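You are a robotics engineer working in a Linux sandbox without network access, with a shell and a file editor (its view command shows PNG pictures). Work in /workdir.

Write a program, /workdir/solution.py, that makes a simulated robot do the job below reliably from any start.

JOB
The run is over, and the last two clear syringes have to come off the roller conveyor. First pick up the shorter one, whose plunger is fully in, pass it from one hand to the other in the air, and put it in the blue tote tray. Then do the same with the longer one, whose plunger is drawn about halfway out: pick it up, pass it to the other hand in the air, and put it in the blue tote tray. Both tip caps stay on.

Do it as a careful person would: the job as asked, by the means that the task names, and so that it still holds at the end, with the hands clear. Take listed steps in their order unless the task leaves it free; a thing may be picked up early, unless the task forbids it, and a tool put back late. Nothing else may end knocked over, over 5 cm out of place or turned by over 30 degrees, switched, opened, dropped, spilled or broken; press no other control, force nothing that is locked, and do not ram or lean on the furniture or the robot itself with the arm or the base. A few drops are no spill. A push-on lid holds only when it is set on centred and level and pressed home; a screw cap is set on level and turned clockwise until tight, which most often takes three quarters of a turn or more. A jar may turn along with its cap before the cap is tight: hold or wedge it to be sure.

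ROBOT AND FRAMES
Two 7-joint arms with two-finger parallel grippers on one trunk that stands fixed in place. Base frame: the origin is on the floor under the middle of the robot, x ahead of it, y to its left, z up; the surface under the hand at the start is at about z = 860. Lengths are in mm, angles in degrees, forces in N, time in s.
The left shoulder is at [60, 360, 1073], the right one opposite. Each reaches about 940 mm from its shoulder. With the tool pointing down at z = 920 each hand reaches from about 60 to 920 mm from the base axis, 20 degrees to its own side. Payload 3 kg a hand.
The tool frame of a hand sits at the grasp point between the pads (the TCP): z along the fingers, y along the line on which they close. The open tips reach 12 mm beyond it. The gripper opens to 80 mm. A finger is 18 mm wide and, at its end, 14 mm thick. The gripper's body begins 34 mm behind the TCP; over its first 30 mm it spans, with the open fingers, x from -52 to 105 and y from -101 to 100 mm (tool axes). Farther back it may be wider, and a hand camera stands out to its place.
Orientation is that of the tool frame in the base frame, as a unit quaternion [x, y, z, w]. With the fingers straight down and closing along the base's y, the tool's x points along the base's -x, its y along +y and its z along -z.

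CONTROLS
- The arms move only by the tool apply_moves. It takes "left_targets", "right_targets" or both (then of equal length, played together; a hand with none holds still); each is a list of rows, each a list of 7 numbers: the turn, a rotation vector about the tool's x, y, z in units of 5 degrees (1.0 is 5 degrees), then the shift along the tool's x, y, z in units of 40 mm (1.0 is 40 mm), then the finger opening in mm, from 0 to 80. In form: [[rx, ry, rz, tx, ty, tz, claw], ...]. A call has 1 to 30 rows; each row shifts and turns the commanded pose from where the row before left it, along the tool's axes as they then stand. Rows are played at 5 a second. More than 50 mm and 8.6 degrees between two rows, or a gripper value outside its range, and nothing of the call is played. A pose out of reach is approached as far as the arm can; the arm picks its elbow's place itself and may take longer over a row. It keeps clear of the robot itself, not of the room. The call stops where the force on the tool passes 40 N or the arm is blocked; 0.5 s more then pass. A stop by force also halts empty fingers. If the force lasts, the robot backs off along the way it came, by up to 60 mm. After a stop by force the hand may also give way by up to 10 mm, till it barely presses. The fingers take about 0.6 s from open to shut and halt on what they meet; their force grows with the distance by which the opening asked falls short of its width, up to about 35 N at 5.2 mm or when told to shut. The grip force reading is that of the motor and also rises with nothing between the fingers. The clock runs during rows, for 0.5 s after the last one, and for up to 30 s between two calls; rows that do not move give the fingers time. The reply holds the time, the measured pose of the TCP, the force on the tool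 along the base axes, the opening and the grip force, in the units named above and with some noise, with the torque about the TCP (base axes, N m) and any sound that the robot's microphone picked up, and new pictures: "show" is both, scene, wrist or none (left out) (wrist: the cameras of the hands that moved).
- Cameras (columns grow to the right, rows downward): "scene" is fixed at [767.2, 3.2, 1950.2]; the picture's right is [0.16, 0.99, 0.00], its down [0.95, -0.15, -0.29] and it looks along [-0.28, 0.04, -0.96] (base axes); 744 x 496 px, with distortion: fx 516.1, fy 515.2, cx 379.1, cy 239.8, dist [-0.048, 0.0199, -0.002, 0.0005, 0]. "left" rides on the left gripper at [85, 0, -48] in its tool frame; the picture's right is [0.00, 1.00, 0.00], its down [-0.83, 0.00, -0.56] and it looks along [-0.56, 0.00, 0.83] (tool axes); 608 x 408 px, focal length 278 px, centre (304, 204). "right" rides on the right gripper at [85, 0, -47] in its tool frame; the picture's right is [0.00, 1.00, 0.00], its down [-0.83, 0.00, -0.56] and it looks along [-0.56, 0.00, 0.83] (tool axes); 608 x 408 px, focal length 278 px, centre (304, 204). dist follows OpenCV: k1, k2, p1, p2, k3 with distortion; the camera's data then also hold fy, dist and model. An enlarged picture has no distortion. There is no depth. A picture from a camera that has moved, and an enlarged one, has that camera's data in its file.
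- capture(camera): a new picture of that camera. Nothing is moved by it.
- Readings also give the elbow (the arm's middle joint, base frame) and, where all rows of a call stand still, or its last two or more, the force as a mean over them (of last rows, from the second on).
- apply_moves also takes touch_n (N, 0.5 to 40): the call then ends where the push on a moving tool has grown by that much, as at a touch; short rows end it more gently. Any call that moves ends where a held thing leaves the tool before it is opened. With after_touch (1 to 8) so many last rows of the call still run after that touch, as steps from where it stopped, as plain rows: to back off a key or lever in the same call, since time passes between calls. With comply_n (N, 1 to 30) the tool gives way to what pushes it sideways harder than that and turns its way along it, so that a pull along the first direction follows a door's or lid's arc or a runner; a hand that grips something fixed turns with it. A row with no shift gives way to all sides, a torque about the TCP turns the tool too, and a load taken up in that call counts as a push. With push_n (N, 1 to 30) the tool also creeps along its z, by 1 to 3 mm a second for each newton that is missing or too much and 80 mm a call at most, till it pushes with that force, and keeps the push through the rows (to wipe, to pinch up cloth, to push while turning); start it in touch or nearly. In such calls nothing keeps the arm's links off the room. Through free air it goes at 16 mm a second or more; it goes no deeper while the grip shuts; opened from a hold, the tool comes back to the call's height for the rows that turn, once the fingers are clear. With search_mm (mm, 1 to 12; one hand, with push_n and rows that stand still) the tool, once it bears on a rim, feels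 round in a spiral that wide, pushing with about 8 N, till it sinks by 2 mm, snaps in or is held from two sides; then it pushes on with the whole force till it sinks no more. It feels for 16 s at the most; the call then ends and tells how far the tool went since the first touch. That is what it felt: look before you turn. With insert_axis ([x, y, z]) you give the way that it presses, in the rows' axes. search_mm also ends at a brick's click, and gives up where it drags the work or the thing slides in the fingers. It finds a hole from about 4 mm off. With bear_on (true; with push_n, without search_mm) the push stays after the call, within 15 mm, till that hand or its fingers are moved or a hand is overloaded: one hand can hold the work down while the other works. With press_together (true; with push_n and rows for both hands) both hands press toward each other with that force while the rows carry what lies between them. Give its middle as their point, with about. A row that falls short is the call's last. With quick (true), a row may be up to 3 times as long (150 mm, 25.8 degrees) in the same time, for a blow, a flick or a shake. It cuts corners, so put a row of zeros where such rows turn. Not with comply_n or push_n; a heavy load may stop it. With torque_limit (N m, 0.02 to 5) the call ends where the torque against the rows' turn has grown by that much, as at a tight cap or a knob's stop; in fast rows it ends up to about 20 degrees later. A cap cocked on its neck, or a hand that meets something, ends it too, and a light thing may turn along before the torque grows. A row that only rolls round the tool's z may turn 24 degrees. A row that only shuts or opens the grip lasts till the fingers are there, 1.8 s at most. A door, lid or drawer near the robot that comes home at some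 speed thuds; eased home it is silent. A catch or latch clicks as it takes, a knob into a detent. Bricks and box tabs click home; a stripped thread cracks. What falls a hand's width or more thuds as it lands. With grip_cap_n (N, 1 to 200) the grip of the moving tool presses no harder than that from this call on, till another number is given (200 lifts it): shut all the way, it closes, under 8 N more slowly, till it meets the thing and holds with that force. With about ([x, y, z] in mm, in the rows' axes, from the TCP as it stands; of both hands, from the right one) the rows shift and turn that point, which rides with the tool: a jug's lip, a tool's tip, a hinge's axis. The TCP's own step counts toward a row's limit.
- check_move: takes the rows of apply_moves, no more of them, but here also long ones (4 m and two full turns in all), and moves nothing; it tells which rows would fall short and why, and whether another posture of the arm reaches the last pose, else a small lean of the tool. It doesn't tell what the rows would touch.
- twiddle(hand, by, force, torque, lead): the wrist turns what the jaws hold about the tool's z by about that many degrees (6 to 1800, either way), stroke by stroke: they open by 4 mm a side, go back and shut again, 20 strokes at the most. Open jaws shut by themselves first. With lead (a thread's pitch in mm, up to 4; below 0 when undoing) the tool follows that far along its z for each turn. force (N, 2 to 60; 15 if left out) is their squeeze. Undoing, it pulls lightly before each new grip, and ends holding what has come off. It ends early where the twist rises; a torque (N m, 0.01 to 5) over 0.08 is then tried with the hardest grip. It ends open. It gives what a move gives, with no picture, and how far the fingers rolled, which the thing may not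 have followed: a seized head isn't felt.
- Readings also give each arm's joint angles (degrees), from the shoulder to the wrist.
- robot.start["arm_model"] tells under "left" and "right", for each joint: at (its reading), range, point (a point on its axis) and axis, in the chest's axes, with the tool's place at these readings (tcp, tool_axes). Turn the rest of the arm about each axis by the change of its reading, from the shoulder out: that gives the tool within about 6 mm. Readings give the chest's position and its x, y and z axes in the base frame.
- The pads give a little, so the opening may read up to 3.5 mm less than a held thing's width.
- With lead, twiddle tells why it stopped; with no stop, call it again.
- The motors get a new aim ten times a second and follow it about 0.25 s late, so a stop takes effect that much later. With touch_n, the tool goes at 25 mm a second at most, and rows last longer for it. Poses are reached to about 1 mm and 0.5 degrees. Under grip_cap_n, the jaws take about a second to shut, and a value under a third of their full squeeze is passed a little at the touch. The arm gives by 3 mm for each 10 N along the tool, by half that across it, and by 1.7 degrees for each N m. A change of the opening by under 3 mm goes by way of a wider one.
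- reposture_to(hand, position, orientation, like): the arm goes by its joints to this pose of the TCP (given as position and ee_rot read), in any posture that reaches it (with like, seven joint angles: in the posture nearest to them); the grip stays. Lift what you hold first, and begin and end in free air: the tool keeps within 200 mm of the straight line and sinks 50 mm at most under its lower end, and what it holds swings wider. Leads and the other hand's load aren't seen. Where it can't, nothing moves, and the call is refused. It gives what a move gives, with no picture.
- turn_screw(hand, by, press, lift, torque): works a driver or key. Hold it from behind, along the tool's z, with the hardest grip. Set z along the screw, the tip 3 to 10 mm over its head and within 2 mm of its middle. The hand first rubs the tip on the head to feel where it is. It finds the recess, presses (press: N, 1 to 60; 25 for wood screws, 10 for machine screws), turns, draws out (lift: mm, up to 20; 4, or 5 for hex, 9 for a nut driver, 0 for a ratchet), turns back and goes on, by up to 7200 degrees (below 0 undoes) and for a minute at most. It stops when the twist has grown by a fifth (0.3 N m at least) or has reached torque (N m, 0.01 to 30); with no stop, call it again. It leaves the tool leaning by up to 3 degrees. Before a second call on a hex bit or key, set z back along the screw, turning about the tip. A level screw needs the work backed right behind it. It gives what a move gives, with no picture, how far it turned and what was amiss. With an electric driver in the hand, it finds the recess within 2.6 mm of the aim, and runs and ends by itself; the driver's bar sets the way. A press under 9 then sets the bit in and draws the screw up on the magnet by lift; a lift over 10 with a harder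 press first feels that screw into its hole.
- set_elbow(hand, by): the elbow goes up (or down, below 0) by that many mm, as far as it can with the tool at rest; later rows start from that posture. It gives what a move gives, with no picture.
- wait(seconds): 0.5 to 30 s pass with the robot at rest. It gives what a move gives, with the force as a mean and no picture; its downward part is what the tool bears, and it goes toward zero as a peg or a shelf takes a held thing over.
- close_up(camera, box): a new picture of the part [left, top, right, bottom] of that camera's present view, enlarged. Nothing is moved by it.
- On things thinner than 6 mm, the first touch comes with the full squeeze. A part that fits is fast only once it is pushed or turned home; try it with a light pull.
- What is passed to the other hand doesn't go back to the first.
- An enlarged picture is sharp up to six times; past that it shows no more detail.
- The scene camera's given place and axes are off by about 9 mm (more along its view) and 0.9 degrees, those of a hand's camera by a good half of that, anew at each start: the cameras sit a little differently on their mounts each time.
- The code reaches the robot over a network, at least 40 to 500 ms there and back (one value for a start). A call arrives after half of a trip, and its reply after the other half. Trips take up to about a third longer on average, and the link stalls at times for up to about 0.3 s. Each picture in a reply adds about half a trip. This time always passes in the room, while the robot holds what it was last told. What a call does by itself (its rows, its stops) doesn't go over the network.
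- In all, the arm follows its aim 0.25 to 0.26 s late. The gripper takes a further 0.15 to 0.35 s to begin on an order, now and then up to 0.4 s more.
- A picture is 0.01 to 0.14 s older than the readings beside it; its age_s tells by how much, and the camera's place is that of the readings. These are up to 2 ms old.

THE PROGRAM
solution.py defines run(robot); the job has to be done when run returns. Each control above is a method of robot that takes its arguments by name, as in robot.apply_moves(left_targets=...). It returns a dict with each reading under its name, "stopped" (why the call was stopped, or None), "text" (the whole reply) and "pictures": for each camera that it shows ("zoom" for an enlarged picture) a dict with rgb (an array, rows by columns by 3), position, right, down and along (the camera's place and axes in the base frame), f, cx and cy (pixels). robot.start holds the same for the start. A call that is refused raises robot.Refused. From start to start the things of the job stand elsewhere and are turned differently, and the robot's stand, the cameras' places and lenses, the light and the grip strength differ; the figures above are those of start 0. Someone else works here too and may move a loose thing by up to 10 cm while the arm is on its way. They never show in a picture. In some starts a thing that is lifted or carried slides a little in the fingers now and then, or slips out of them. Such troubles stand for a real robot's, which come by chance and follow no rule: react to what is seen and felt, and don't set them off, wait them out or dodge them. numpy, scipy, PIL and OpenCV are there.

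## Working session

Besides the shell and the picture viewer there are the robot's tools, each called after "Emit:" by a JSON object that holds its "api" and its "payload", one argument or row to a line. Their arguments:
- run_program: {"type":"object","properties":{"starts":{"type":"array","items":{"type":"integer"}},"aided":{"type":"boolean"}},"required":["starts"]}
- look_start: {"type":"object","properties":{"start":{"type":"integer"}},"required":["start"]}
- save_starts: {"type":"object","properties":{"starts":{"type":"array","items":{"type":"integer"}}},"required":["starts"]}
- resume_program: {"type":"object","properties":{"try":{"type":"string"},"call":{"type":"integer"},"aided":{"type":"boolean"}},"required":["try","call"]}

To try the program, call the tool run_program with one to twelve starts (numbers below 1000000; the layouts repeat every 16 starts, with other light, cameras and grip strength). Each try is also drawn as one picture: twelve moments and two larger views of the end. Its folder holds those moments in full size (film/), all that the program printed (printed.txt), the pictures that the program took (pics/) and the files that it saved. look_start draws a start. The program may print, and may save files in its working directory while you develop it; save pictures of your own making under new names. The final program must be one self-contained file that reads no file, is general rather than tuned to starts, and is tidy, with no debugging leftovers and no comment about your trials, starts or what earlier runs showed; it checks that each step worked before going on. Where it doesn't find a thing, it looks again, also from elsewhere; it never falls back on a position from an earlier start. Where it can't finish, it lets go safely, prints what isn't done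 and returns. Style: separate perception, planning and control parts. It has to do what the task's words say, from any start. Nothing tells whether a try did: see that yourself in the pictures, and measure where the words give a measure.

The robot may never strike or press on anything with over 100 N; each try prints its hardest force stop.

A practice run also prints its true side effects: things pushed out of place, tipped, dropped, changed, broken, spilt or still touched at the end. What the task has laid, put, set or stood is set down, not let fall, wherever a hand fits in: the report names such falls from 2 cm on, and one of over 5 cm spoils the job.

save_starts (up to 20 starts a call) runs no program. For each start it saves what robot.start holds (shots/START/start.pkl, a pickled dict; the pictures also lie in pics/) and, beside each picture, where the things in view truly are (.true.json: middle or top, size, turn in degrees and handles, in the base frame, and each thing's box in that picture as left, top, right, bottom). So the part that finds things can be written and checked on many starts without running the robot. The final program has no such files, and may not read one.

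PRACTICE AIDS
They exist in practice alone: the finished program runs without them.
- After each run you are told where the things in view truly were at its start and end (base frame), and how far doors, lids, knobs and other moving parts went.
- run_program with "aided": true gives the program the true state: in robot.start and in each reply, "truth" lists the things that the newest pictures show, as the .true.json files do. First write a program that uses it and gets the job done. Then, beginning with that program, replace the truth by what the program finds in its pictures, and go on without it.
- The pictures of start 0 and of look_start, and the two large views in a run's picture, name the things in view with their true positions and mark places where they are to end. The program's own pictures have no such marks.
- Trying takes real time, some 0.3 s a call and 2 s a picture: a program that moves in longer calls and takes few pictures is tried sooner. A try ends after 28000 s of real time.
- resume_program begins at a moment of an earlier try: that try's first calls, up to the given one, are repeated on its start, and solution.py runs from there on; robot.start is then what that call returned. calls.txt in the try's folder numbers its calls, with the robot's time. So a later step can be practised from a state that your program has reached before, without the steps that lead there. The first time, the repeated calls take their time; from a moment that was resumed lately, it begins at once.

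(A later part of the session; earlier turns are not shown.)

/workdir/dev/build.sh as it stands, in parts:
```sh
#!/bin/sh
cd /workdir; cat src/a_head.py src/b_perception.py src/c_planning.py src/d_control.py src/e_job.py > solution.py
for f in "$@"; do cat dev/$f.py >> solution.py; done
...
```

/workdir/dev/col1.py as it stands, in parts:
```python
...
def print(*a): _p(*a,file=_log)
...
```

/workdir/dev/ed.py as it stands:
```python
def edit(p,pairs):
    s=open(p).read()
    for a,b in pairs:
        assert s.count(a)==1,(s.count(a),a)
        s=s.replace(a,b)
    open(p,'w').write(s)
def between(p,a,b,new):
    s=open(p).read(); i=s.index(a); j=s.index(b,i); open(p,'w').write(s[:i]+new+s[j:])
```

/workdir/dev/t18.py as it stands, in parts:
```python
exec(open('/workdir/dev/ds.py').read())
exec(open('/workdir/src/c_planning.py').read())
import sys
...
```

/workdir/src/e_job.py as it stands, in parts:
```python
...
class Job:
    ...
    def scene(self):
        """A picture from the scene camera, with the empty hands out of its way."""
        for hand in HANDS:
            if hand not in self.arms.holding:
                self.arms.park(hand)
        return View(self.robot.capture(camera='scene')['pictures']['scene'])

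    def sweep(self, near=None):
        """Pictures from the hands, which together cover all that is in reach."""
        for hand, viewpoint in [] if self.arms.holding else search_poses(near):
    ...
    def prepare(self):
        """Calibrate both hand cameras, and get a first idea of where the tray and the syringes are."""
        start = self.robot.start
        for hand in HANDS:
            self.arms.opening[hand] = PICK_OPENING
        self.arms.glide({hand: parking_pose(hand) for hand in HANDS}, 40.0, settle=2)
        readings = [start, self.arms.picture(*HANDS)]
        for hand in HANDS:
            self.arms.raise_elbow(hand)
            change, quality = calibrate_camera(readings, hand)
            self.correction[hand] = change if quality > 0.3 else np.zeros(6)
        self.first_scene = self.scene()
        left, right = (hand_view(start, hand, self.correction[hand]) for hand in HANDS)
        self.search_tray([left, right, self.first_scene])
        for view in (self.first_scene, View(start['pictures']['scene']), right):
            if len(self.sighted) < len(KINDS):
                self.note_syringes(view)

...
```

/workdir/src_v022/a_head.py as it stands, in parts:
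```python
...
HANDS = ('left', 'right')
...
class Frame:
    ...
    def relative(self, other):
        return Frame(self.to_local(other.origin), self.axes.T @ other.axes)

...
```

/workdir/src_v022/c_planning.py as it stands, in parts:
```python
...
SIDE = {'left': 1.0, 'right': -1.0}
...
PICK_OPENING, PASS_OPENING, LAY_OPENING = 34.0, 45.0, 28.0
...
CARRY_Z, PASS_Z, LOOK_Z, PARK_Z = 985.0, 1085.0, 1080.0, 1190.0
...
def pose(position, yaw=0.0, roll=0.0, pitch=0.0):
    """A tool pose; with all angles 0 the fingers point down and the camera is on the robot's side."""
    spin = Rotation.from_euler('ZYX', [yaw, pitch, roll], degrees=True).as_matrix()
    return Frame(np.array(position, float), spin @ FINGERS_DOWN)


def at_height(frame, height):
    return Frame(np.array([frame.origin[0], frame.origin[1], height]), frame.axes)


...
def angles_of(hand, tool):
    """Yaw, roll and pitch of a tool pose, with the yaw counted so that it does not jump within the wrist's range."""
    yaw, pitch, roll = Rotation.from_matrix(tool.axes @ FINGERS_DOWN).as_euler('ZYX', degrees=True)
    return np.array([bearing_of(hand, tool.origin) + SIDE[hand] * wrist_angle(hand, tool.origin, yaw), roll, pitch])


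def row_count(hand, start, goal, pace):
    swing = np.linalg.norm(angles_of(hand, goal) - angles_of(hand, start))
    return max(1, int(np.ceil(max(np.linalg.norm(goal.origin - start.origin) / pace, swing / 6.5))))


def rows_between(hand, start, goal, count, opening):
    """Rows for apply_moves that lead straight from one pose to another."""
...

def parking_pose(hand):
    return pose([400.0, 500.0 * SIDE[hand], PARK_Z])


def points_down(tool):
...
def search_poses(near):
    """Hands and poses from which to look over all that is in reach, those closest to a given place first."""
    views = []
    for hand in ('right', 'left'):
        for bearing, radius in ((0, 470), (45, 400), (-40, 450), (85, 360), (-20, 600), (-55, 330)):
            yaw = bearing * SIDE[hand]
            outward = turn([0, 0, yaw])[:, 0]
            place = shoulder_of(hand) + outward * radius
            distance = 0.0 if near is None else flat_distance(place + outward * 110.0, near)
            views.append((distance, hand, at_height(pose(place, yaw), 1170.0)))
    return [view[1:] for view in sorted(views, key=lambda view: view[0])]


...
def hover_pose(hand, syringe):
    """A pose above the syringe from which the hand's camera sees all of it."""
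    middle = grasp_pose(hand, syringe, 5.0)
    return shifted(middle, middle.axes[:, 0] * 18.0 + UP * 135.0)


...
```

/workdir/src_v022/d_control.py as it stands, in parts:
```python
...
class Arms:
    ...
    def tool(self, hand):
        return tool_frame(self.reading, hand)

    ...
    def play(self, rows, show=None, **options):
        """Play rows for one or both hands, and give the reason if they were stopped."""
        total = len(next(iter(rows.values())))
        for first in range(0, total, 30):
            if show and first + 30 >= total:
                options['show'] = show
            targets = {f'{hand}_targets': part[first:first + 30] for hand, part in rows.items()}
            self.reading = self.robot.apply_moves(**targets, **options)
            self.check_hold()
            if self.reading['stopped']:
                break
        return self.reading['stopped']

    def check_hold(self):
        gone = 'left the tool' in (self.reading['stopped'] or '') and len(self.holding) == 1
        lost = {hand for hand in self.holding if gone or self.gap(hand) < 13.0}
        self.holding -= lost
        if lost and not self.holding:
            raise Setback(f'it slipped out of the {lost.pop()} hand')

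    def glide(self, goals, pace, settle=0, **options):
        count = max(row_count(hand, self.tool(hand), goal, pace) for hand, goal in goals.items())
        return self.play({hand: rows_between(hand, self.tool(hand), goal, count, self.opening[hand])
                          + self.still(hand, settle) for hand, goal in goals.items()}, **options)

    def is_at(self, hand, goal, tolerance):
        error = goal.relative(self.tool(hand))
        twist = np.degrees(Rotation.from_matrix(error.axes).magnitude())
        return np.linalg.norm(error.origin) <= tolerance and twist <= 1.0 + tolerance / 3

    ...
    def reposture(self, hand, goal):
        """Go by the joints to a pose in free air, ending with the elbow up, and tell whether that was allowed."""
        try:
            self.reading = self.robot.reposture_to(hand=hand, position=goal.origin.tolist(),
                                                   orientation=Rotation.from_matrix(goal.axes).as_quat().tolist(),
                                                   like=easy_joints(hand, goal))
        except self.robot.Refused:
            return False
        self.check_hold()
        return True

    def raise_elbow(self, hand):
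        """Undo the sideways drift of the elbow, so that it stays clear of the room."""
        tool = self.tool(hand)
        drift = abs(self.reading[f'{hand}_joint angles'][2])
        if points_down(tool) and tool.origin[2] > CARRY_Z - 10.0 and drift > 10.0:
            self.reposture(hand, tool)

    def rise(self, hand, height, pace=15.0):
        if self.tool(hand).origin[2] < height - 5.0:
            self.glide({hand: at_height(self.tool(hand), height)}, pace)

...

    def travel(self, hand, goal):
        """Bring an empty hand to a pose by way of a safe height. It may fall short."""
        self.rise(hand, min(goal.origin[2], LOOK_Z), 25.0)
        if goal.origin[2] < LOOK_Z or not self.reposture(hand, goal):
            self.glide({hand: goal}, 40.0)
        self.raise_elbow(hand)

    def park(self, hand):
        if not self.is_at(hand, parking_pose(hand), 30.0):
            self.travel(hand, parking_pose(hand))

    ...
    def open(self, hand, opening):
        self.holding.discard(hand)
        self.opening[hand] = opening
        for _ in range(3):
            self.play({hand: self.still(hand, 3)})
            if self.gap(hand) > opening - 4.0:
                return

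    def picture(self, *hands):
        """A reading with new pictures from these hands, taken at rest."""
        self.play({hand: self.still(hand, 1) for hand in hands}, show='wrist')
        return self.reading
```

Emit:
{"api": "run_program", "payload": {
  "starts": [0,6],
  "aided": true
}}

```text
start 0: the program ran to its end; ended at 35 s after 11 calls; force stops 0; side effects: none; picture: runs/026_start0/film.png
truly, at the start (base frame, mm): syringe middle [735.0, -281.0, 890.0], turned 45.0 degrees; blue tote tray middle [479.0, 257.0, 883.0], turned 58.0 degrees; syringe middle [623.0, -394.0, 890.0], turned -135.0 degrees; batch card middle [658.0, 162.0, 860.0], turned 139.0 degrees; tip cap middle [688.0, -234.0, 891.0], turned 45.0 degrees; conveyor emergency stop middle [786.0, 232.0, 951.0], slid to 0.0 (shut 0.0, open 8.0); speed dial middle [844.0, 193.0, 933.0], turned to 50.0 degrees (shut 0.0, open 100.0); syringe plunger middle [750.0, -296.0, 890.0], slid to -0.0 (shut 0.0, open 66.0); tip cap middle [577.0, -347.0, 890.0], turned -135.0 degrees
truly, at the end (base frame, mm): syringe middle [735.0, -281.0, 890.0], turned 45.0 degrees; blue tote tray middle [479.0, 257.0, 883.0], turned 58.0 degrees; syringe middle [623.0, -394.0, 890.0], turned -135.0 degrees; tip cap middle [577.0, -347.0, 890.0], turned -135.0 degrees; roller chain middle [606.0, -399.0, 879.0], slid to -0.0 (shut -4.0, open 36.0); syringe plunger middle [663.0, -433.0, 890.0], slid to 35.0 (shut 0.0, open 66.0); tip cap middle [688.0, -234.0, 891.0], turned 45.0 degrees
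truly, parts that move: conveyor emergency stop slides from 0 (shut) to 8 (open) mm: 0 at the start, 0 to 0 on the way, 0 at the end; speed dial turns from 0 (shut) to 100 (open) degrees: 50 at the start, 50 to 50 on the way, 50 at the end; syringe plunger slides from 0 (shut) to 66 (open) mm: -0 at the start, -0 to 35 on the way, 35 at the end; roller chain slides from -4 (shut) to 36 (open) mm: -0 at the start, -0 to -0 on the way, -0 at the end
[519.1, -450.7, 1199.6] [55.1, -328.6, 1398.4] None
[520.4, -450.5, 1250.1] [120.9, -300.6, 1388.7] None
[519.6, -299.5, 1249.4] [275.4, -477.2, 1285.7] None
[510.2, -432.2, 1250.7] [-56.4, -503.7, 1342.5] None

start 6: the program ran to its end; ended at 38 s after 11 calls; force stops 0; side effects: none; picture: runs/026_start6/film.png
truly, at the start (base frame, mm): syringe middle [321.0, -668.0, 890.0], turned 0.0 degrees; blue tote tray middle [443.0, -262.0, 883.0], turned -119.0 degrees; syringe middle [163.0, -669.0, 890.0], turned -180.0 degrees; tip cap middle [321.0, -602.0, 891.0], turned 0.0 degrees; syringe plunger middle [321.0, -689.0, 890.0], slid to -0.0 (shut 0.0, open 66.0); tip cap middle [162.0, -603.0, 890.0], turned -180.0 degrees; batch card middle [580.0, -263.0, 860.0], turned 94.0 degrees; conveyor emergency stop middle [720.0, -342.0, 951.0], slid to 0.0 (shut 0.0, open 8.0); speed dial middle [733.0, -410.0, 933.0], turned to 50.0 degrees (shut 0.0, open 100.0); roller chain middle [147.0, -660.0, 879.0], slid to -0.0 (shut -4.0, open 36.0)
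truly, at the end (base frame, mm): syringe middle [321.0, -668.0, 890.0], turned 0.0 degrees; blue tote tray middle [443.0, -262.0, 883.0], turned -119.0 degrees; syringe middle [163.0, -669.0, 890.0], turned -180.0 degrees; tip cap middle [321.0, -602.0, 891.0], turned 0.0 degrees; speed dial middle [733.0, -410.0, 933.0], turned to 50.0 degrees (shut 0.0, open 100.0); syringe plunger middle [321.0, -689.0, 890.0], slid to -0.0 (shut 0.0, open 66.0)
truly, parts that move: syringe plunger slides from 0 (shut) to 66 (open) mm: -0 at the start, -0 to -0 on the way, -0 at the end; conveyor emergency stop slides from 0 (shut) to 8 (open) mm: 0 at the start, 0 to 0 on the way, 0 at the end; speed dial turns from 0 (shut) to 100 (open) degrees: 50 at the start, 50 to 50 on the way, 50 at the end; roller chain slides from -4 (shut) to 36 (open) mm: -0 at the start, -0 to -0 on the way, -0 at the end; jog button slides from 0 (shut) to 4 (open) mm: -0 at the start, -0 to -0 on the way, -0 at the end; conveyor stop button slides from 0 (shut) to 4 (open) mm: -0 at the start, -0 to -0 on the way, -0 at the end; counter zero button slides from 0 (shut) to 4 (open) mm: -0 at the start, -0 to -0 on the way, -0 at the end; conveyor start button slides from 0 (shut) to 4 (open) mm: -0 at the start, -0 to -0 on the way, -0 at the end
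[520.3, -450.9, 1200.7] [52.3, -333.5, 1397.1] None
[520.0, -449.0, 1251.0] [117.1, -302.2, 1387.7] None
[519.0, -299.8, 1248.7] [269.2, -478.2, 1296.9] None
[500.9, -559.6, 1249.4] [176.4, -303.0, 1371.3] None
```

```bash
cd /workdir; python -c "
import cv2,numpy as np,glob
a=sorted(glob.glob('runs/026_start0/pics/*right.png'))[1:]; b=sorted(glob.glob('runs/026_start6/pics/*right.png'))[1:]
ims=[cv2.imread(f)[::-1,::-1] for f in a+b[1:4:2]]
cv2.imwrite('/tmp/m.png',np.vstack([np.hstack(ims[i:i+2]) for i in (0,2,4)])); print(a,b)"
```

```text
['runs/026_start0/pics/004_right.png', 'runs/026_start0/pics/006_right.png', 'runs/026_start0/pics/011_right.png', 'runs/026_start0/pics/015_right.png'] ['runs/026_start6/pics/004_right.png', 'runs/026_start6/pics/006_right.png', 'runs/026_start6/pics/011_right.png', 'runs/026_start6/pics/016_right.png']
```

View /tmp/m.png

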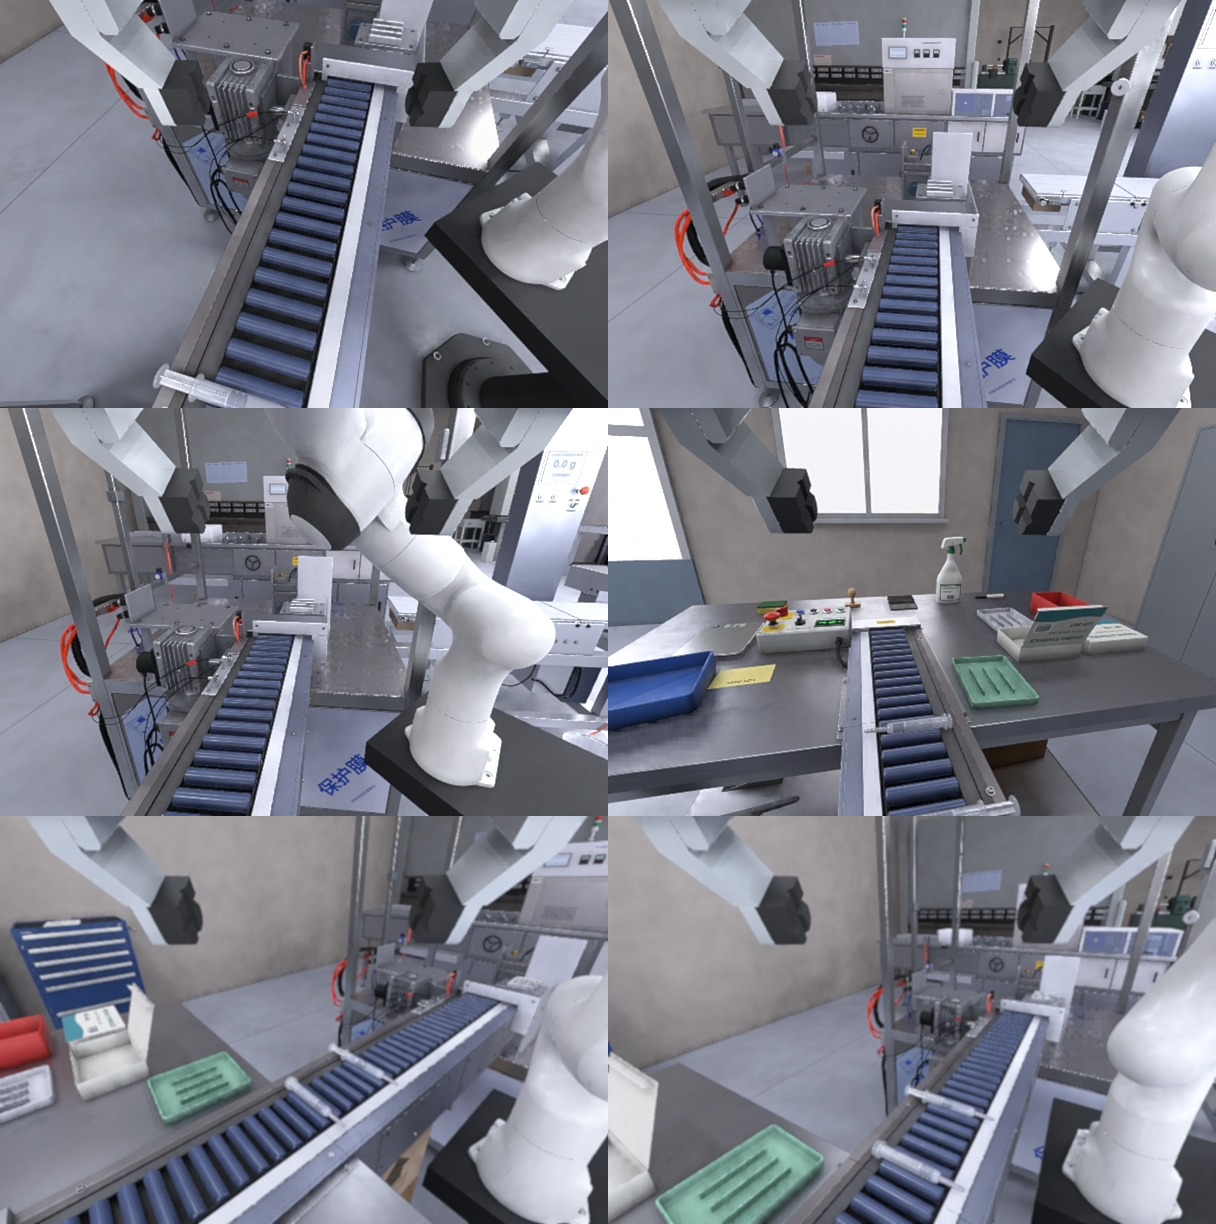

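```bash
cd /workdir; python - <<'E'
import sys; sys.path.insert(0,'dev')
from ed import *
edit('src/c_planning.py',[
('''def parking_pose(hand):
    return pose([400.0, 500.0 * SIDE[hand], PARK_Z])
''','''def parking_pose(hand):
    """Out of the scene camera's way, yet far enough ahead that the elbow does not stand out behind the robot."""
    return pose([470.0, 520.0 * SIDE[hand], PARK_Z])
'''),
('((0, 470), (45, 400), (-40, 450), (85, 360), (-20, 600), (-55, 330))','((0, 470), (45, 420), (-35, 460), (80, 400), (-20, 600), (-60, 420))')])
between('src/d_control.py','    def travel(','    def park(','''    def travel(self, hand, goal):
        """Bring an empty hand to a pose, the long way by the joints and at a safe height. It may fall short."""
        if not self.is_at(hand, goal, 100.0):
            self.rise(hand, LOOK_Z, 25.0)
            self.reposture(hand, at_height(goal, max(goal.origin[2], LOOK_Z)))
        if not self.is_at(hand, goal, 6.0):
            self.glide({hand: goal}, 30.0)
            self.raise_elbow(hand)

''')
edit('src/d_control.py',[
('''        """Go by the joints to a pose in free air, ending with the elbow up, and tell whether that was allowed."""''',
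 '''        """Go by the joints to a pose in free air, ending with the elbow up. Where that is refused, stay."""'''),
('''            return False
        self.check_hold()
        return True
''','''            return
        self.check_hold()
''')])
edit('src/e_job.py',[
('''        for hand in HANDS:
            self.arms.opening[hand] = PICK_OPENING
        self.arms.glide({hand: parking_pose(hand) for hand in HANDS}, 40.0, settle=2)
        readings = [start, self.arms.picture(*HANDS)]
        for hand in HANDS:
            self.arms.raise_elbow(hand)
''','''        for hand in HANDS:
            self.arms.open(hand, PICK_OPENING)
            self.arms.park(hand)
        readings = [start, self.arms.picture(*HANDS)]
        for hand in HANDS:
'''),
('''                self.arms.opening[hand] = PICK_OPENING
                self.arms.travel(hand, hover_pose(hand, hint))
''','''                self.arms.opening[hand] = PICK_OPENING
                self.arms.travel(hand, hover_pose(hand, hint))
''')])
E
grep -n 'glide(' src/*.py
```

```text
src/d_control.py:59:    def glide(self, goals, pace, settle=0, **options):
src/d_control.py:74:            stopped = self.glide({hand: goal}, pace)
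src/d_control.py:101:            self.glide({hand: at_height(self.tool(hand), height)}, pace)
src/d_control.py:105:        self.glide({hand: shifted(tool, tool.axes[:, 2] * -140.0)}, 20.0)
src/d_control.py:113:            self.glide({hand: goal}, 30.0)
src/d_control.py:122:        return bool(self.glide({hand: goal}, pace, touch_n=force))
src/e_job.py:128:            arms.glide({hand: shifted(rest, UP * 13.0)}, 4.0)
src/e_job.py:160:        arms.glide({hand: shifted(rest, UP * 13.0)}, 6.0)
src/e_job.py:316:            arms.glide({hand: at_height(slot, LOOK_Z)}, 25.0)
src/e_job.py:317:            arms.glide({hand: at_height(arms.tool(hand), CARRY_Z)}, 20.0)
```

```bash
cd /workdir; python - <<'E'
import sys,re; sys.path.insert(0,'dev')
from ed import *
between('src/c_planning.py','def row_count(','def parking_pose(','''def rows_between(hand, start, goal, pace, opening):
    """Rows for apply_moves that lead straight from one pose to another, by at most pace mm each."""
    first, last = angles_of(hand, start), angles_of(hand, goal)
    count = int(np.ceil(max(np.linalg.norm(goal.origin - start.origin) / pace, np.linalg.norm(last - first) / 6.5, 1)))
    places, angles = np.linspace(start.origin, goal.origin, count + 1), np.linspace(first, last, count + 1)
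    poses = [pose(place, *angle) for place, angle in zip(places, angles)]
    steps = [before.relative(after) for before, after in zip(poses, poses[1:])]
    return [[*(Rotation.from_matrix(step.axes).as_rotvec(degrees=True) / 5.0).tolist(),
             *(step.origin / 40.0).tolist(), float(opening)] for step in steps]


''')
between('src/d_control.py','    def glide(','    def is_at(','''    def glide(self, hand, goal, pace, **options):
        return self.play({hand: rows_between(hand, self.tool(hand), goal, pace, self.opening[hand])}, **options)

''')
for p in ('src/d_control.py','src/e_job.py'):
    s=open(p).read(); s=re.sub(r'glide\(\{hand: (.*)\}, ',r'glide(hand, \1, ',s); open(p,'w').write(s)
E
grep -n 'glide(' src/*.py dev/drop.py dev/moved.py dev/shallow.py; dev/build.sh hook; cat dev/drop.py dev/moved.py
```

```text
src/d_control.py:59:    def glide(self, hand, goal, pace, **options):
src/d_control.py:72:            stopped = self.glide(hand, goal, pace)
src/d_control.py:99:            self.glide(hand, at_height(self.tool(hand), height), pace)
src/d_control.py:103:        self.glide(hand, shifted(tool, tool.axes[:, 2] * -140.0), 20.0)
src/d_control.py:111:            self.glide(hand, goal, 30.0)
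src/d_control.py:120:        return bool(self.glide(hand, goal, pace, touch_n=force))
src/e_job.py:128:            arms.glide(hand, shifted(rest, UP * 13.0), 4.0)
src/e_job.py:160:        arms.glide(hand, shifted(rest, UP * 13.0), 6.0)
src/e_job.py:316:            arms.glide(hand, at_height(slot, LOOK_Z), 25.0)
src/e_job.py:317:            arms.glide(hand, at_height(arms.tool(hand), CARRY_Z), 20.0)
1275 solution.py


# dev: injected drops
_LAY={(384,441):0,(417,414):1,(532,239):2,(585,205):3,(359,532):4,(420,385):5,(332,-46):6,(562,361):7,(576,183):8,(478,321):9,(477,450):10,(410,533):11,(339,392):12,(516,201):13,(351,486):14,(443,497):15}
# layout: (phase, which entry into the phase, which long closed call, fraction)
_PLAN={0:('carry_to_tray',1,-1,0.35),1:('carry_to_tray',1,-1,0.6),2:('pick_up',1,-1,0.5),3:('pass_over',2,1,0.5),4:('pass_over',1,1,0.95),5:('lay_down',2,1,0.3),
       6:('carry_to_tray',2,-1,0.3),7:('carry_to_tray',2,1,0.5),8:('lay_down',1,1,0.9),9:('carry_to_tray',2,-1,0.15),10:('pick_up',2,-1,0.8),11:('carry_to_tray',2,-1,0.8),
       12:('lay_down',2,2,0.5),13:('pass_over',1,1,0.3),14:('carry_to_tray',1,-1,0.45),15:('lay_down',1,1,0.1)}
_st={'phase':None,'count':{},'n':0,'done':False}
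def _p(name):
    f=getattr(Job,name)
    def g(s,*a,**k):
        _st['phase']=name; _st['count'][name]=_st['count'].get(name,0)+1; _st['n']=0
        try: return f(s,*a,**k)
        finally: _st['phase']=None
    setattr(Job,name,g)
for _k in ('pick_up','carry_to_tray','pass_over','lay_down'): _p(_k)
def _net(R):
    f=Frame(np.zeros(3),np.eye(3))
    for r in R: f=f.changed([*(r[3:6]*40),*(r[:3]*5)])
    return f.origin
class _D:
    def __init__(s,r):
        s._r=r; s.start=r.start; s.Refused=r.Refused
        p=np.array(r.start['left_position'][:2]); s.plan=_PLAN[_LAY[min(_LAY,key=lambda k:np.linalg.norm(p-k))]]
    def __getattr__(s,k): return getattr(s._r,k)
    def apply_moves(s,**kw):
        ph,cnt,nth,fr=s.plan
        keys=[k for k in kw if k.endswith('targets')]
        if not _st['done'] and _st['phase']==ph and _st['count'][ph]==cnt and len(keys)==1:
            rows=kw[keys[0]]; R=np.array(rows); d=_net(R)
            if rows[0][6]==0 and len(rows)>=4 and np.linalg.norm(d)>50:
                _st['n']+=1
                last=(ph=='pick_up') or (ph=='carry_to_tray' and s.away(d,keys[0]))
                if _st['n']==nth or (nth<0 and last):
                    _st['done']=True; k=max(int(len(rows)*fr)-2,0)
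                    new=rows[:k]+[r[:6]+[30.0] for r in rows[k:k+4]]
                    s._r.apply_moves(**{keys[0]:new})
                    r=dict(s._r.apply_moves(**{keys[0]:[[0.0]*7]*4})); r['stopped']='stopped in row 1: the held thing left the tool'
                    L('DROP',s.plan); return r
        s.last=s._r.apply_moves(**kw); return s.last
    def away(s,d,key):
        v=tool_frame(s.last,key[:-8]); end=v.to_parent(d); return 420<end[0]<610 and abs(end[1])<210 and np.linalg.norm(d)>150
def run(robot): _run(_R(_D(robot)))


# dev: stale beliefs, as if things had been moved
_mv={'n':0,'rng':None}
def _off(f,d,yaw,rng,along=None):
    a=rng.uniform(0,6.28); v=np.array([np.cos(a),np.sin(a),0]) if along is None else along*rng.choice([-1,1])
    return Frame(f.origin+v*d,turn([0,0,rng.choice([-1,1])*yaw])@f.axes)
_prep=Job.prepare
def _prepare(s):
    _prep(s); rng=_mv['rng']=np.random.default_rng(int(s.robot.start['left_position'][0]))
    s.tray=replace(s.tray,frame=_off(s.tray.frame,95,20,rng))
    for k,v in s.sighted.items(): s.sighted[k]=replace(v,frame=_off(v.frame,95,15,rng))
Job.prepare=_prepare
_pick=Job.pick_up
def _pick_up(s,hand,sy,st):
    _mv['n']+=1
    if _mv['n']==1:
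        sy=replace(sy,frame=_off(sy.frame,31.75*_mv['rng'].integers(1,4),0,_mv['rng'],np.cross(UP,sy.frame.axes[:,0])))
        _st['count']['pick_up']=_st['count'].get('pick_up',0)-1
    return _pick(s,hand,sy,st)
Job.pick_up=_pick_up
```

Emit:
{"api": "run_program", "payload": {
  "starts": [143,144,150,133,132,140],
  "aided": true
}}

```text
start 143: the program ran to its end; ended at 214 s after 84 calls; force stops 0; side effects: none; picture: runs/027_start143/film.png
truly, at the start (base frame, mm): syringe middle [735.0, -281.0, 890.0], turned 45.0 degrees; blue tote tray middle [361.0, 269.0, 882.0], turned -127.0 degrees; syringe middle [623.0, -394.0, 890.0], turned -135.0 degrees; batch card middle [602.0, 218.0, 860.0], turned 139.0 degrees; tip cap middle [688.0, -234.0, 891.0], turned 45.0 degrees; conveyor emergency stop middle [786.0, 232.0, 951.0], slid to 0.0 (shut 0.0, open 8.0); speed dial middle [844.0, 193.0, 933.0], turned to 50.0 degrees (shut 0.0, open 100.0); kitchen scale middle [711.0, 385.0, 869.0], turned 135.0 degrees; kitchen scale tare button middle [733.0, 485.0, 879.0], slid to -0.0 (shut 0.0, open 2.0); tip cap middle [577.0, -347.0, 890.0], turned -135.0 degrees; syringe plunger middle [750.0, -296.0, 890.0], slid to -0.0 (shut 0.0, open 66.0)
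truly, at the end (base frame, mm): syringe middle [349.0, 240.0, 875.0], turned -126.0 degrees; blue tote tray middle [361.0, 269.0, 882.0], turned -127.0 degrees; syringe middle [373.0, 297.0, 875.0], turned 52.0 degrees; roller chain middle [606.0, -399.0, 879.0], slid to -0.0 (shut -4.0, open 36.0); tip cap middle [320.0, 336.0, 872.0], turned 52.0 degrees; syringe plunger middle [418.0, 263.0, 878.0], slid to 35.0 (shut 0.0, open 66.0); kitchen scale tare button middle [733.0, 485.0, 879.0], slid to -0.0 (shut 0.0, open 2.0); kitchen scale middle [711.0, 385.0, 869.0], turned 135.0 degrees; tip cap middle [296.0, 280.0, 872.0], turned -126.0 degrees; syringe plunger middle [366.0, 227.0, 876.0], slid to 0.0 (shut 0.0, open 66.0)
truly, parts that move: conveyor emergency stop slides from 0 (shut) to 8 (open) mm: 0 at the start, 0 to 0 on the way, 0 at the end; speed dial turns from 0 (shut) to 100 (open) degrees: 50 at the start, 50 to 50 on the way, 50 at the end; kitchen scale tare button slides from 0 (shut) to 2 (open) mm: -0 at the start, -0 to -0 on the way, -0 at the end; syringe plunger slides from 0 (shut) to 66 (open) mm: -0 at the start, -0 to 35 on the way, 0 at the end; roller chain slides from -4 (shut) to 36 (open) mm: -0 at the start, -0 to -0 on the way, -0 at the end; syringe box lid turns from 0 (shut) to 125 (open) degrees: 110.2 at the start, 110.2 to 110.2 on the way, 110.2 at the end; conveyor start button slides from 0 (shut) to 4 (open) mm: -0 at the start, -0 to -0 on the way, -0 at the end; line main switch turns from 0 (shut) to 90 (open) degrees: 90 at the start, 90 to 90 on the way, 90 at the end
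The shorter syringe is in the tray, with its cap on.
The longer syringe is in the tray, with its cap on.

start 144: the program ran to its end; ended at 206 s after 84 calls; force stops 0; side effects: none; picture: runs/027_start144/film.png
truly, at the start (base frame, mm): syringe middle [735.0, -281.0, 890.0], turned 45.0 degrees; blue tote tray middle [479.0, 257.0, 883.0], turned 58.0 degrees; syringe middle [623.0, -394.0, 890.0], turned -135.0 degrees; batch card middle [658.0, 162.0, 860.0], turned 139.0 degrees; tip cap middle [688.0, -234.0, 891.0], turned 45.0 degrees; conveyor emergency stop middle [786.0, 232.0, 951.0], slid to 0.0 (shut 0.0, open 8.0); kitchen scale tare button middle [733.0, 485.0, 879.0], slid to -0.0 (shut 0.0, open 2.0); speed dial middle [844.0, 193.0, 933.0], turned to 50.0 degrees (shut 0.0, open 100.0); kitchen scale middle [711.0, 385.0, 869.0], turned 135.0 degrees; tip cap middle [577.0, -347.0, 890.0], turned -135.0 degrees; syringe plunger middle [750.0, -296.0, 890.0], slid to -0.0 (shut 0.0, open 66.0)
truly, at the end (base frame, mm): syringe middle [471.0, 229.0, 875.0], turned -120.0 degrees; blue tote tray middle [479.0, 257.0, 883.0], turned 58.0 degrees; syringe middle [489.0, 287.0, 875.0], turned 58.0 degrees; roller chain middle [606.0, -399.0, 879.0], slid to -0.0 (shut -4.0, open 36.0); tip cap middle [433.0, 322.0, 872.0], turned 58.0 degrees; kitchen scale tare button middle [733.0, 485.0, 879.0], slid to -0.0 (shut 0.0, open 2.0); tip cap middle [415.0, 264.0, 872.0], turned -120.0 degrees; syringe plunger middle [537.0, 258.0, 878.0], slid to 35.0 (shut 0.0, open 66.0); kitchen scale middle [711.0, 385.0, 869.0], turned 135.0 degrees; syringe plunger middle [489.0, 218.0, 876.0], slid to -0.0 (shut 0.0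, open 66.0)
truly, parts that move: conveyor emergency stop slides from 0 (shut) to 8 (open) mm: 0 at the start, 0 to 0 on the way, 0 at the end; kitchen scale tare button slides from 0 (shut) to 2 (open) mm: -0 at the start, -0 to -0 on the way, -0 at the end; speed dial turns from 0 (shut) to 100 (open) degrees: 50 at the start, 50 to 50 on the way, 50 at the end; syringe plunger slides from 0 (shut) to 66 (open) mm: -0 at the start, -0 to 35 on the way, -0 at the end; roller chain slides from -4 (shut) to 36 (open) mm: -0 at the start, -0 to -0 on the way, -0 at the end; syringe box lid turns from 0 (shut) to 125 (open) degrees: 110.2 at the start, 110.2 to 110.2 on the way, 110.2 at the end; conveyor start button slides from 0 (shut) to 4 (open) mm: -0 at the start, -0 to -0 on the way, -0 at the end; conveyor stop button slides from 0 (shut) to 4 (open) mm: -0 at the start, -0 to -0 on the way, -0 at the end
The shorter syringe is in the tray, with its cap on.
The longer syringe is in the tray, with its cap on.

start 150: the program ran to its end; ended at 233 s after 100 calls; force stops 0; side effects: none; picture: runs/027_start150/film.png
truly, at the start (base frame, mm): syringe middle [321.0, -668.0, 890.0], turned 0.0 degrees; blue tote tray middle [443.0, -262.0, 883.0], turned -119.0 degrees; syringe middle [163.0, -669.0, 890.0], turned -180.0 degrees; tip cap middle [321.0, -602.0, 891.0], turned 0.0 degrees; syringe plunger middle [321.0, -689.0, 890.0], slid to -0.0 (shut 0.0, open 66.0); tip cap middle [162.0, -603.0, 890.0], turned -180.0 degrees; batch card middle [580.0, -263.0, 860.0], turned 94.0 degrees; roller chain middle [147.0, -660.0, 879.0], slid to -0.0 (shut -4.0, open 36.0); conveyor emergency stop middle [720.0, -342.0, 951.0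], slid to 0.0 (shut 0.0, open 8.0); kitchen scale middle [775.0, -180.0, 869.0], turned 90.0 degrees; speed dial middle [733.0, -410.0, 933.0], turned to 50.0 degrees (shut 0.0, open 100.0); syringe plunger middle [163.0, -725.0, 890.0], slid to 35.0 (shut 0.0, open 66.0)
truly, at the end (base frame, mm): syringe middle [443.0, -282.0, 875.0], turned -119.0 degrees; blue tote tray middle [443.0, -262.0, 883.0], turned -119.0 degrees; syringe middle [449.0, -233.0, 875.0], turned 57.0 degrees; speed dial middle [733.0, -410.0, 933.0], turned to 50.0 degrees (shut 0.0, open 100.0); syringe plunger middle [462.0, -292.0, 876.0], slid to 0.0 (shut 0.0, open 66.0); conveyor emergency stop middle [720.0, -342.0, 951.0], slid to 0.0 (shut 0.0, open 8.0); syringe plunger middle [496.0, -264.0, 877.0], slid to 35.0 (shut 0.0, open 66.0); tip cap middle [385.0, -252.0, 872.0], turned -119.0 degrees; batch card middle [580.0, -263.0, 860.0], turned 94.0 degrees; conveyor start button middle [818.0, -520.0, 929.0], slid to -0.0 (shut 0.0, open 4.0); conveyor stop button middle [818.0, -478.0, 929.0], slid to -0.0 (shut 0.0, open 4.0); jog button middle [818.0, -436.0, 929.0], slid to -0.0 (shut 0.0, open 4.0)
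truly, parts that move: syringe plunger slides from 0 (shut) to 66 (open) mm: -0 at the start, -0 to 35 on the way, 35 at the end; roller chain slides from -4 (shut) to 36 (open) mm: -0 at the start, -0 to -0 on the way, -0 at the end; conveyor emergency stop slides from 0 (shut) to 8 (open) mm: 0 at the start, 0 to 0 on the way, 0 at the end; speed dial turns from 0 (shut) to 100 (open) degrees: 50 at the start, 50 to 50 on the way, 50 at the end; conveyor start button slides from 0 (shut) to 4 (open) mm: -0 at the start, -0 to -0 on the way, -0 at the end; conveyor stop button slides from 0 (shut) to 4 (open) mm: -0 at the start, -0 to -0 on the way, -0 at the end; jog button slides from 0 (shut) to 4 (open) mm: -0 at the start, -0 to -0 on the way, -0 at the end; syringe box lid turns from 0 (shut) to 125 (open) degrees: 110.2 at the start, 110.2 to 110.2 on the way, 110.2 at the end
The shorter syringe is in the tray, with its cap on.
The longer syringe is in the tray, with its cap on.

start 133: the program ran to its end; ended at 202 s after 84 calls; force stops 0; side effects: none; picture: runs/027_start133/film.png
truly, at the start (base frame, mm): syringe middle [664.0, -281.0, 890.0], turned 45.0 degrees; blue tote tray middle [404.0, 181.0, 882.0], turned -99.0 degrees; syringe middle [553.0, -394.0, 890.0], turned -135.0 degrees; kitchen scale middle [640.0, 385.0, 869.0], turned 135.0 degrees; kitchen scale tare button middle [662.0, 485.0, 879.0], slid to -0.0 (shut 0.0, open 2.0); tip cap middle [617.0, -234.0, 891.0], turned 45.0 degrees; conveyor emergency stop middle [716.0, 232.0, 951.0], slid to 0.0 (shut 0.0, open 8.0); batch card middle [675.0, 117.0, 860.0], turned 139.0 degrees; speed dial middle [773.0, 193.0, 933.0], turned to 50.0 degrees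 (shut 0.0, open 100.0); syringe plunger middle [679.0, -296.0, 890.0], slid to -0.0 (shut 0.0, open 66.0); line main switch middle [781.0, 297.0, 932.0], turned to 90.0 degrees (shut 0.0, open 90.0)
truly, at the end (base frame, mm): syringe middle [408.0, 151.0, 875.0], turned -97.0 degrees; blue tote tray middle [404.0, 181.0, 882.0], turned -99.0 degrees; syringe middle [404.0, 213.0, 875.0], turned 80.0 degrees; roller chain middle [535.0, -399.0, 879.0], slid to -0.0 (shut -4.0, open 36.0); kitchen scale tare button middle [662.0, 485.0, 879.0], slid to -0.0 (shut 0.0, open 2.0); kitchen scale middle [640.0, 385.0, 869.0], turned 135.0 degrees; syringe plunger middle [459.0, 204.0, 878.0], slid to 35.0 (shut 0.0, open 66.0); conveyor emergency stop middle [716.0, 232.0, 951.0], slid to 0.0 (shut 0.0, open 8.0)
truly, parts that move: kitchen scale tare button slides from 0 (shut) to 2 (open) mm: -0 at the start, -0 to -0 on the way, -0 at the end; conveyor emergency stop slides from 0 (shut) to 8 (open) mm: 0 at the start, 0 to 0 on the way, 0 at the end; speed dial turns from 0 (shut) to 100 (open) degrees: 50 at the start, 50 to 50 on the way, 50 at the end; syringe plunger slides from 0 (shut) to 66 (open) mm: -0 at the start, -0 to 35 on the way, 35 at the end; line main switch turns from 0 (shut) to 90 (open) degrees: 90 at the start, 90 to 90 on the way, 90 at the end; roller chain slides from -4 (shut) to 36 (open) mm: -0 at the start, -0 to -0 on the way, -0 at the end; conveyor start button slides from 0 (shut) to 4 (open) mm: -0 at the start, -0 to -0 on the way, -0 at the end; conveyor stop button slides from 0 (shut) to 4 (open) mm: -0 at the start, -0 to -0 on the way, -0 at the end
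The shorter syringe is in the tray, with its cap on.
The longer syringe is in the tray, with its cap on.

start 132: the program ran to its end; ended at 217 s after 84 calls; force stops 0; side effects: none; picture: runs/027_start132/film.png
truly, at the start (base frame, mm): syringe middle [699.0, -316.0, 890.0], turned 45.0 degrees; blue tote tray middle [354.0, 233.0, 882.0], turned -24.0 degrees; syringe middle [588.0, -429.0, 890.0], turned -135.0 degrees; conveyor emergency stop middle [751.0, 197.0, 951.0], slid to 0.0 (shut 0.0, open 8.0); batch card middle [574.0, 175.0, 860.0], turned 139.0 degrees; speed dial middle [808.0, 158.0, 933.0], turned to 50.0 degrees (shut 0.0, open 100.0); line main switch middle [816.0, 262.0, 932.0], turned to 90.0 degrees (shut 0.0, open 90.0); counter zero button middle [857.0, 229.0, 929.0], slid to -0.0 (shut 0.0, open 4.0); jog button middle [887.0, 199.0, 929.0], slid to -0.0 (shut 0.0, open 4.0); conveyor stop button middle [916.0, 170.0, 929.0], slid to -0.0 (shut 0.0, open 4.0); kitchen scale middle [675.0, 350.0, 869.0], turned 135.0 degrees; tip cap middle [653.0, -269.0, 891.0], turned 45.0 degrees; conveyor start button middle [946.0, 140.0, 929.0], slid to -0.0 (shut 0.0, open 4.0)
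truly, at the end (base frame, mm): syringe middle [381.0, 227.0, 875.0], turned -23.0 degrees; blue tote tray middle [354.0, 233.0, 882.0], turned -24.0 degrees; syringe middle [322.0, 236.0, 875.0], turned 155.0 degrees; roller chain middle [571.0, -434.0, 879.0], slid to 0.0 (shut -4.0, open 36.0); kitchen scale tare button middle [697.0, 450.0, 879.0], slid to -0.0 (shut 0.0, open 2.0); syringe plunger middle [345.0, 287.0, 878.0], slid to 35.0 (shut 0.0, open 66.0); kitchen scale middle [675.0, 350.0, 869.0], turned 135.0 degrees; syringe plunger middle [390.0, 246.0, 876.0], slid to 0.0 (shut 0.0, open 66.0)
truly, parts that move: conveyor emergency stop slides from 0 (shut) to 8 (open) mm: 0 at the start, 0 to 0 on the way, 0 at the end; speed dial turns from 0 (shut) to 100 (open) degrees: 50 at the start, 50 to 50 on the way, 50 at the end; line main switch turns from 0 (shut) to 90 (open) degrees: 90 at the start, 90 to 90 on the way, 90 at the end; counter zero button slides from 0 (shut) to 4 (open) mm: -0 at the start, -0 to -0 on the way, -0 at the end; jog button slides from 0 (shut) to 4 (open) mm: -0 at the start, -0 to -0 on the way, -0 at the end; conveyor stop button slides from 0 (shut) to 4 (open) mm: -0 at the start, -0 to -0 on the way, -0 at the end; conveyor start button slides from 0 (shut) to 4 (open) mm: -0 at the start, -0 to -0 on the way, -0 at the end; kitchen scale tare button slides from 0 (shut) to 2 (open) mm: -0 at the start, -0 to -0 on the way, -0 at the end
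The shorter syringe is in the tray, with its cap on.
The longer syringe is in the tray, with its cap on.

start 140: the program ran to its end; ended at 193 s after 84 calls; force stops 0; side effects: none; picture: runs/027_start140/film.png
truly, at the start (base frame, mm): syringe middle [735.0, -281.0, 890.0], turned 45.0 degrees; blue tote tray middle [429.0, 172.0, 882.0], turned -142.0 degrees; syringe middle [623.0, -394.0, 890.0], turned -135.0 degrees; tip cap middle [688.0, -234.0, 891.0], turned 45.0 degrees; conveyor emergency stop middle [786.0, 232.0, 951.0], slid to 0.0 (shut 0.0, open 8.0); batch card middle [619.0, 202.0, 860.0], turned 139.0 degrees; speed dial middle [844.0, 193.0, 933.0], turned to 50.0 degrees (shut 0.0, open 100.0); syringe plunger middle [750.0, -296.0, 890.0], slid to -0.0 (shut 0.0, open 66.0); tip cap middle [577.0, -347.0, 890.0], turned -135.0 degrees; kitchen scale middle [711.0, 385.0, 869.0], turned 135.0 degrees; kitchen scale tare button middle [733.0, 485.0, 879.0], slid to -0.0 (shut 0.0, open 2.0)
truly, at the end (base frame, mm): syringe middle [412.0, 147.0, 875.0], turned -140.0 degrees; blue tote tray middle [429.0, 172.0, 882.0], turned -142.0 degrees; syringe middle [448.0, 196.0, 875.0], turned 38.0 degrees; roller chain middle [606.0, -399.0, 879.0], slid to -0.0 (shut -4.0, open 36.0); kitchen scale tare button middle [733.0, 485.0, 879.0], slid to -0.0 (shut 0.0, open 2.0); kitchen scale middle [711.0, 385.0, 869.0], turned 135.0 degrees; tip cap middle [406.0, 247.0, 872.0], turned 38.0 degrees
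truly, parts that move: conveyor emergency stop slides from 0 (shut) to 8 (open) mm: 0 at the start, 0 to 0 on the way, 0 at the end; speed dial turns from 0 (shut) to 100 (open) degrees: 50 at the start, 50 to 50 on the way, 50 at the end; syringe plunger slides from 0 (shut) to 66 (open) mm: -0 at the start, -0 to 35 on the way, 0 at the end; kitchen scale tare button slides from 0 (shut) to 2 (open) mm: -0 at the start, -0 to -0 on the way, -0 at the end; roller chain slides from -4 (shut) to 36 (open) mm: -0 at the start, -0 to -0 on the way, -0 at the end; line main switch turns from 0 (shut) to 90 (open) degrees: 90 at the start, 90 to 90 on the way, 90 at the end
The shorter syringe is in the tray, with its cap on.
The longer syringe is in the tray, with its cap on.
```

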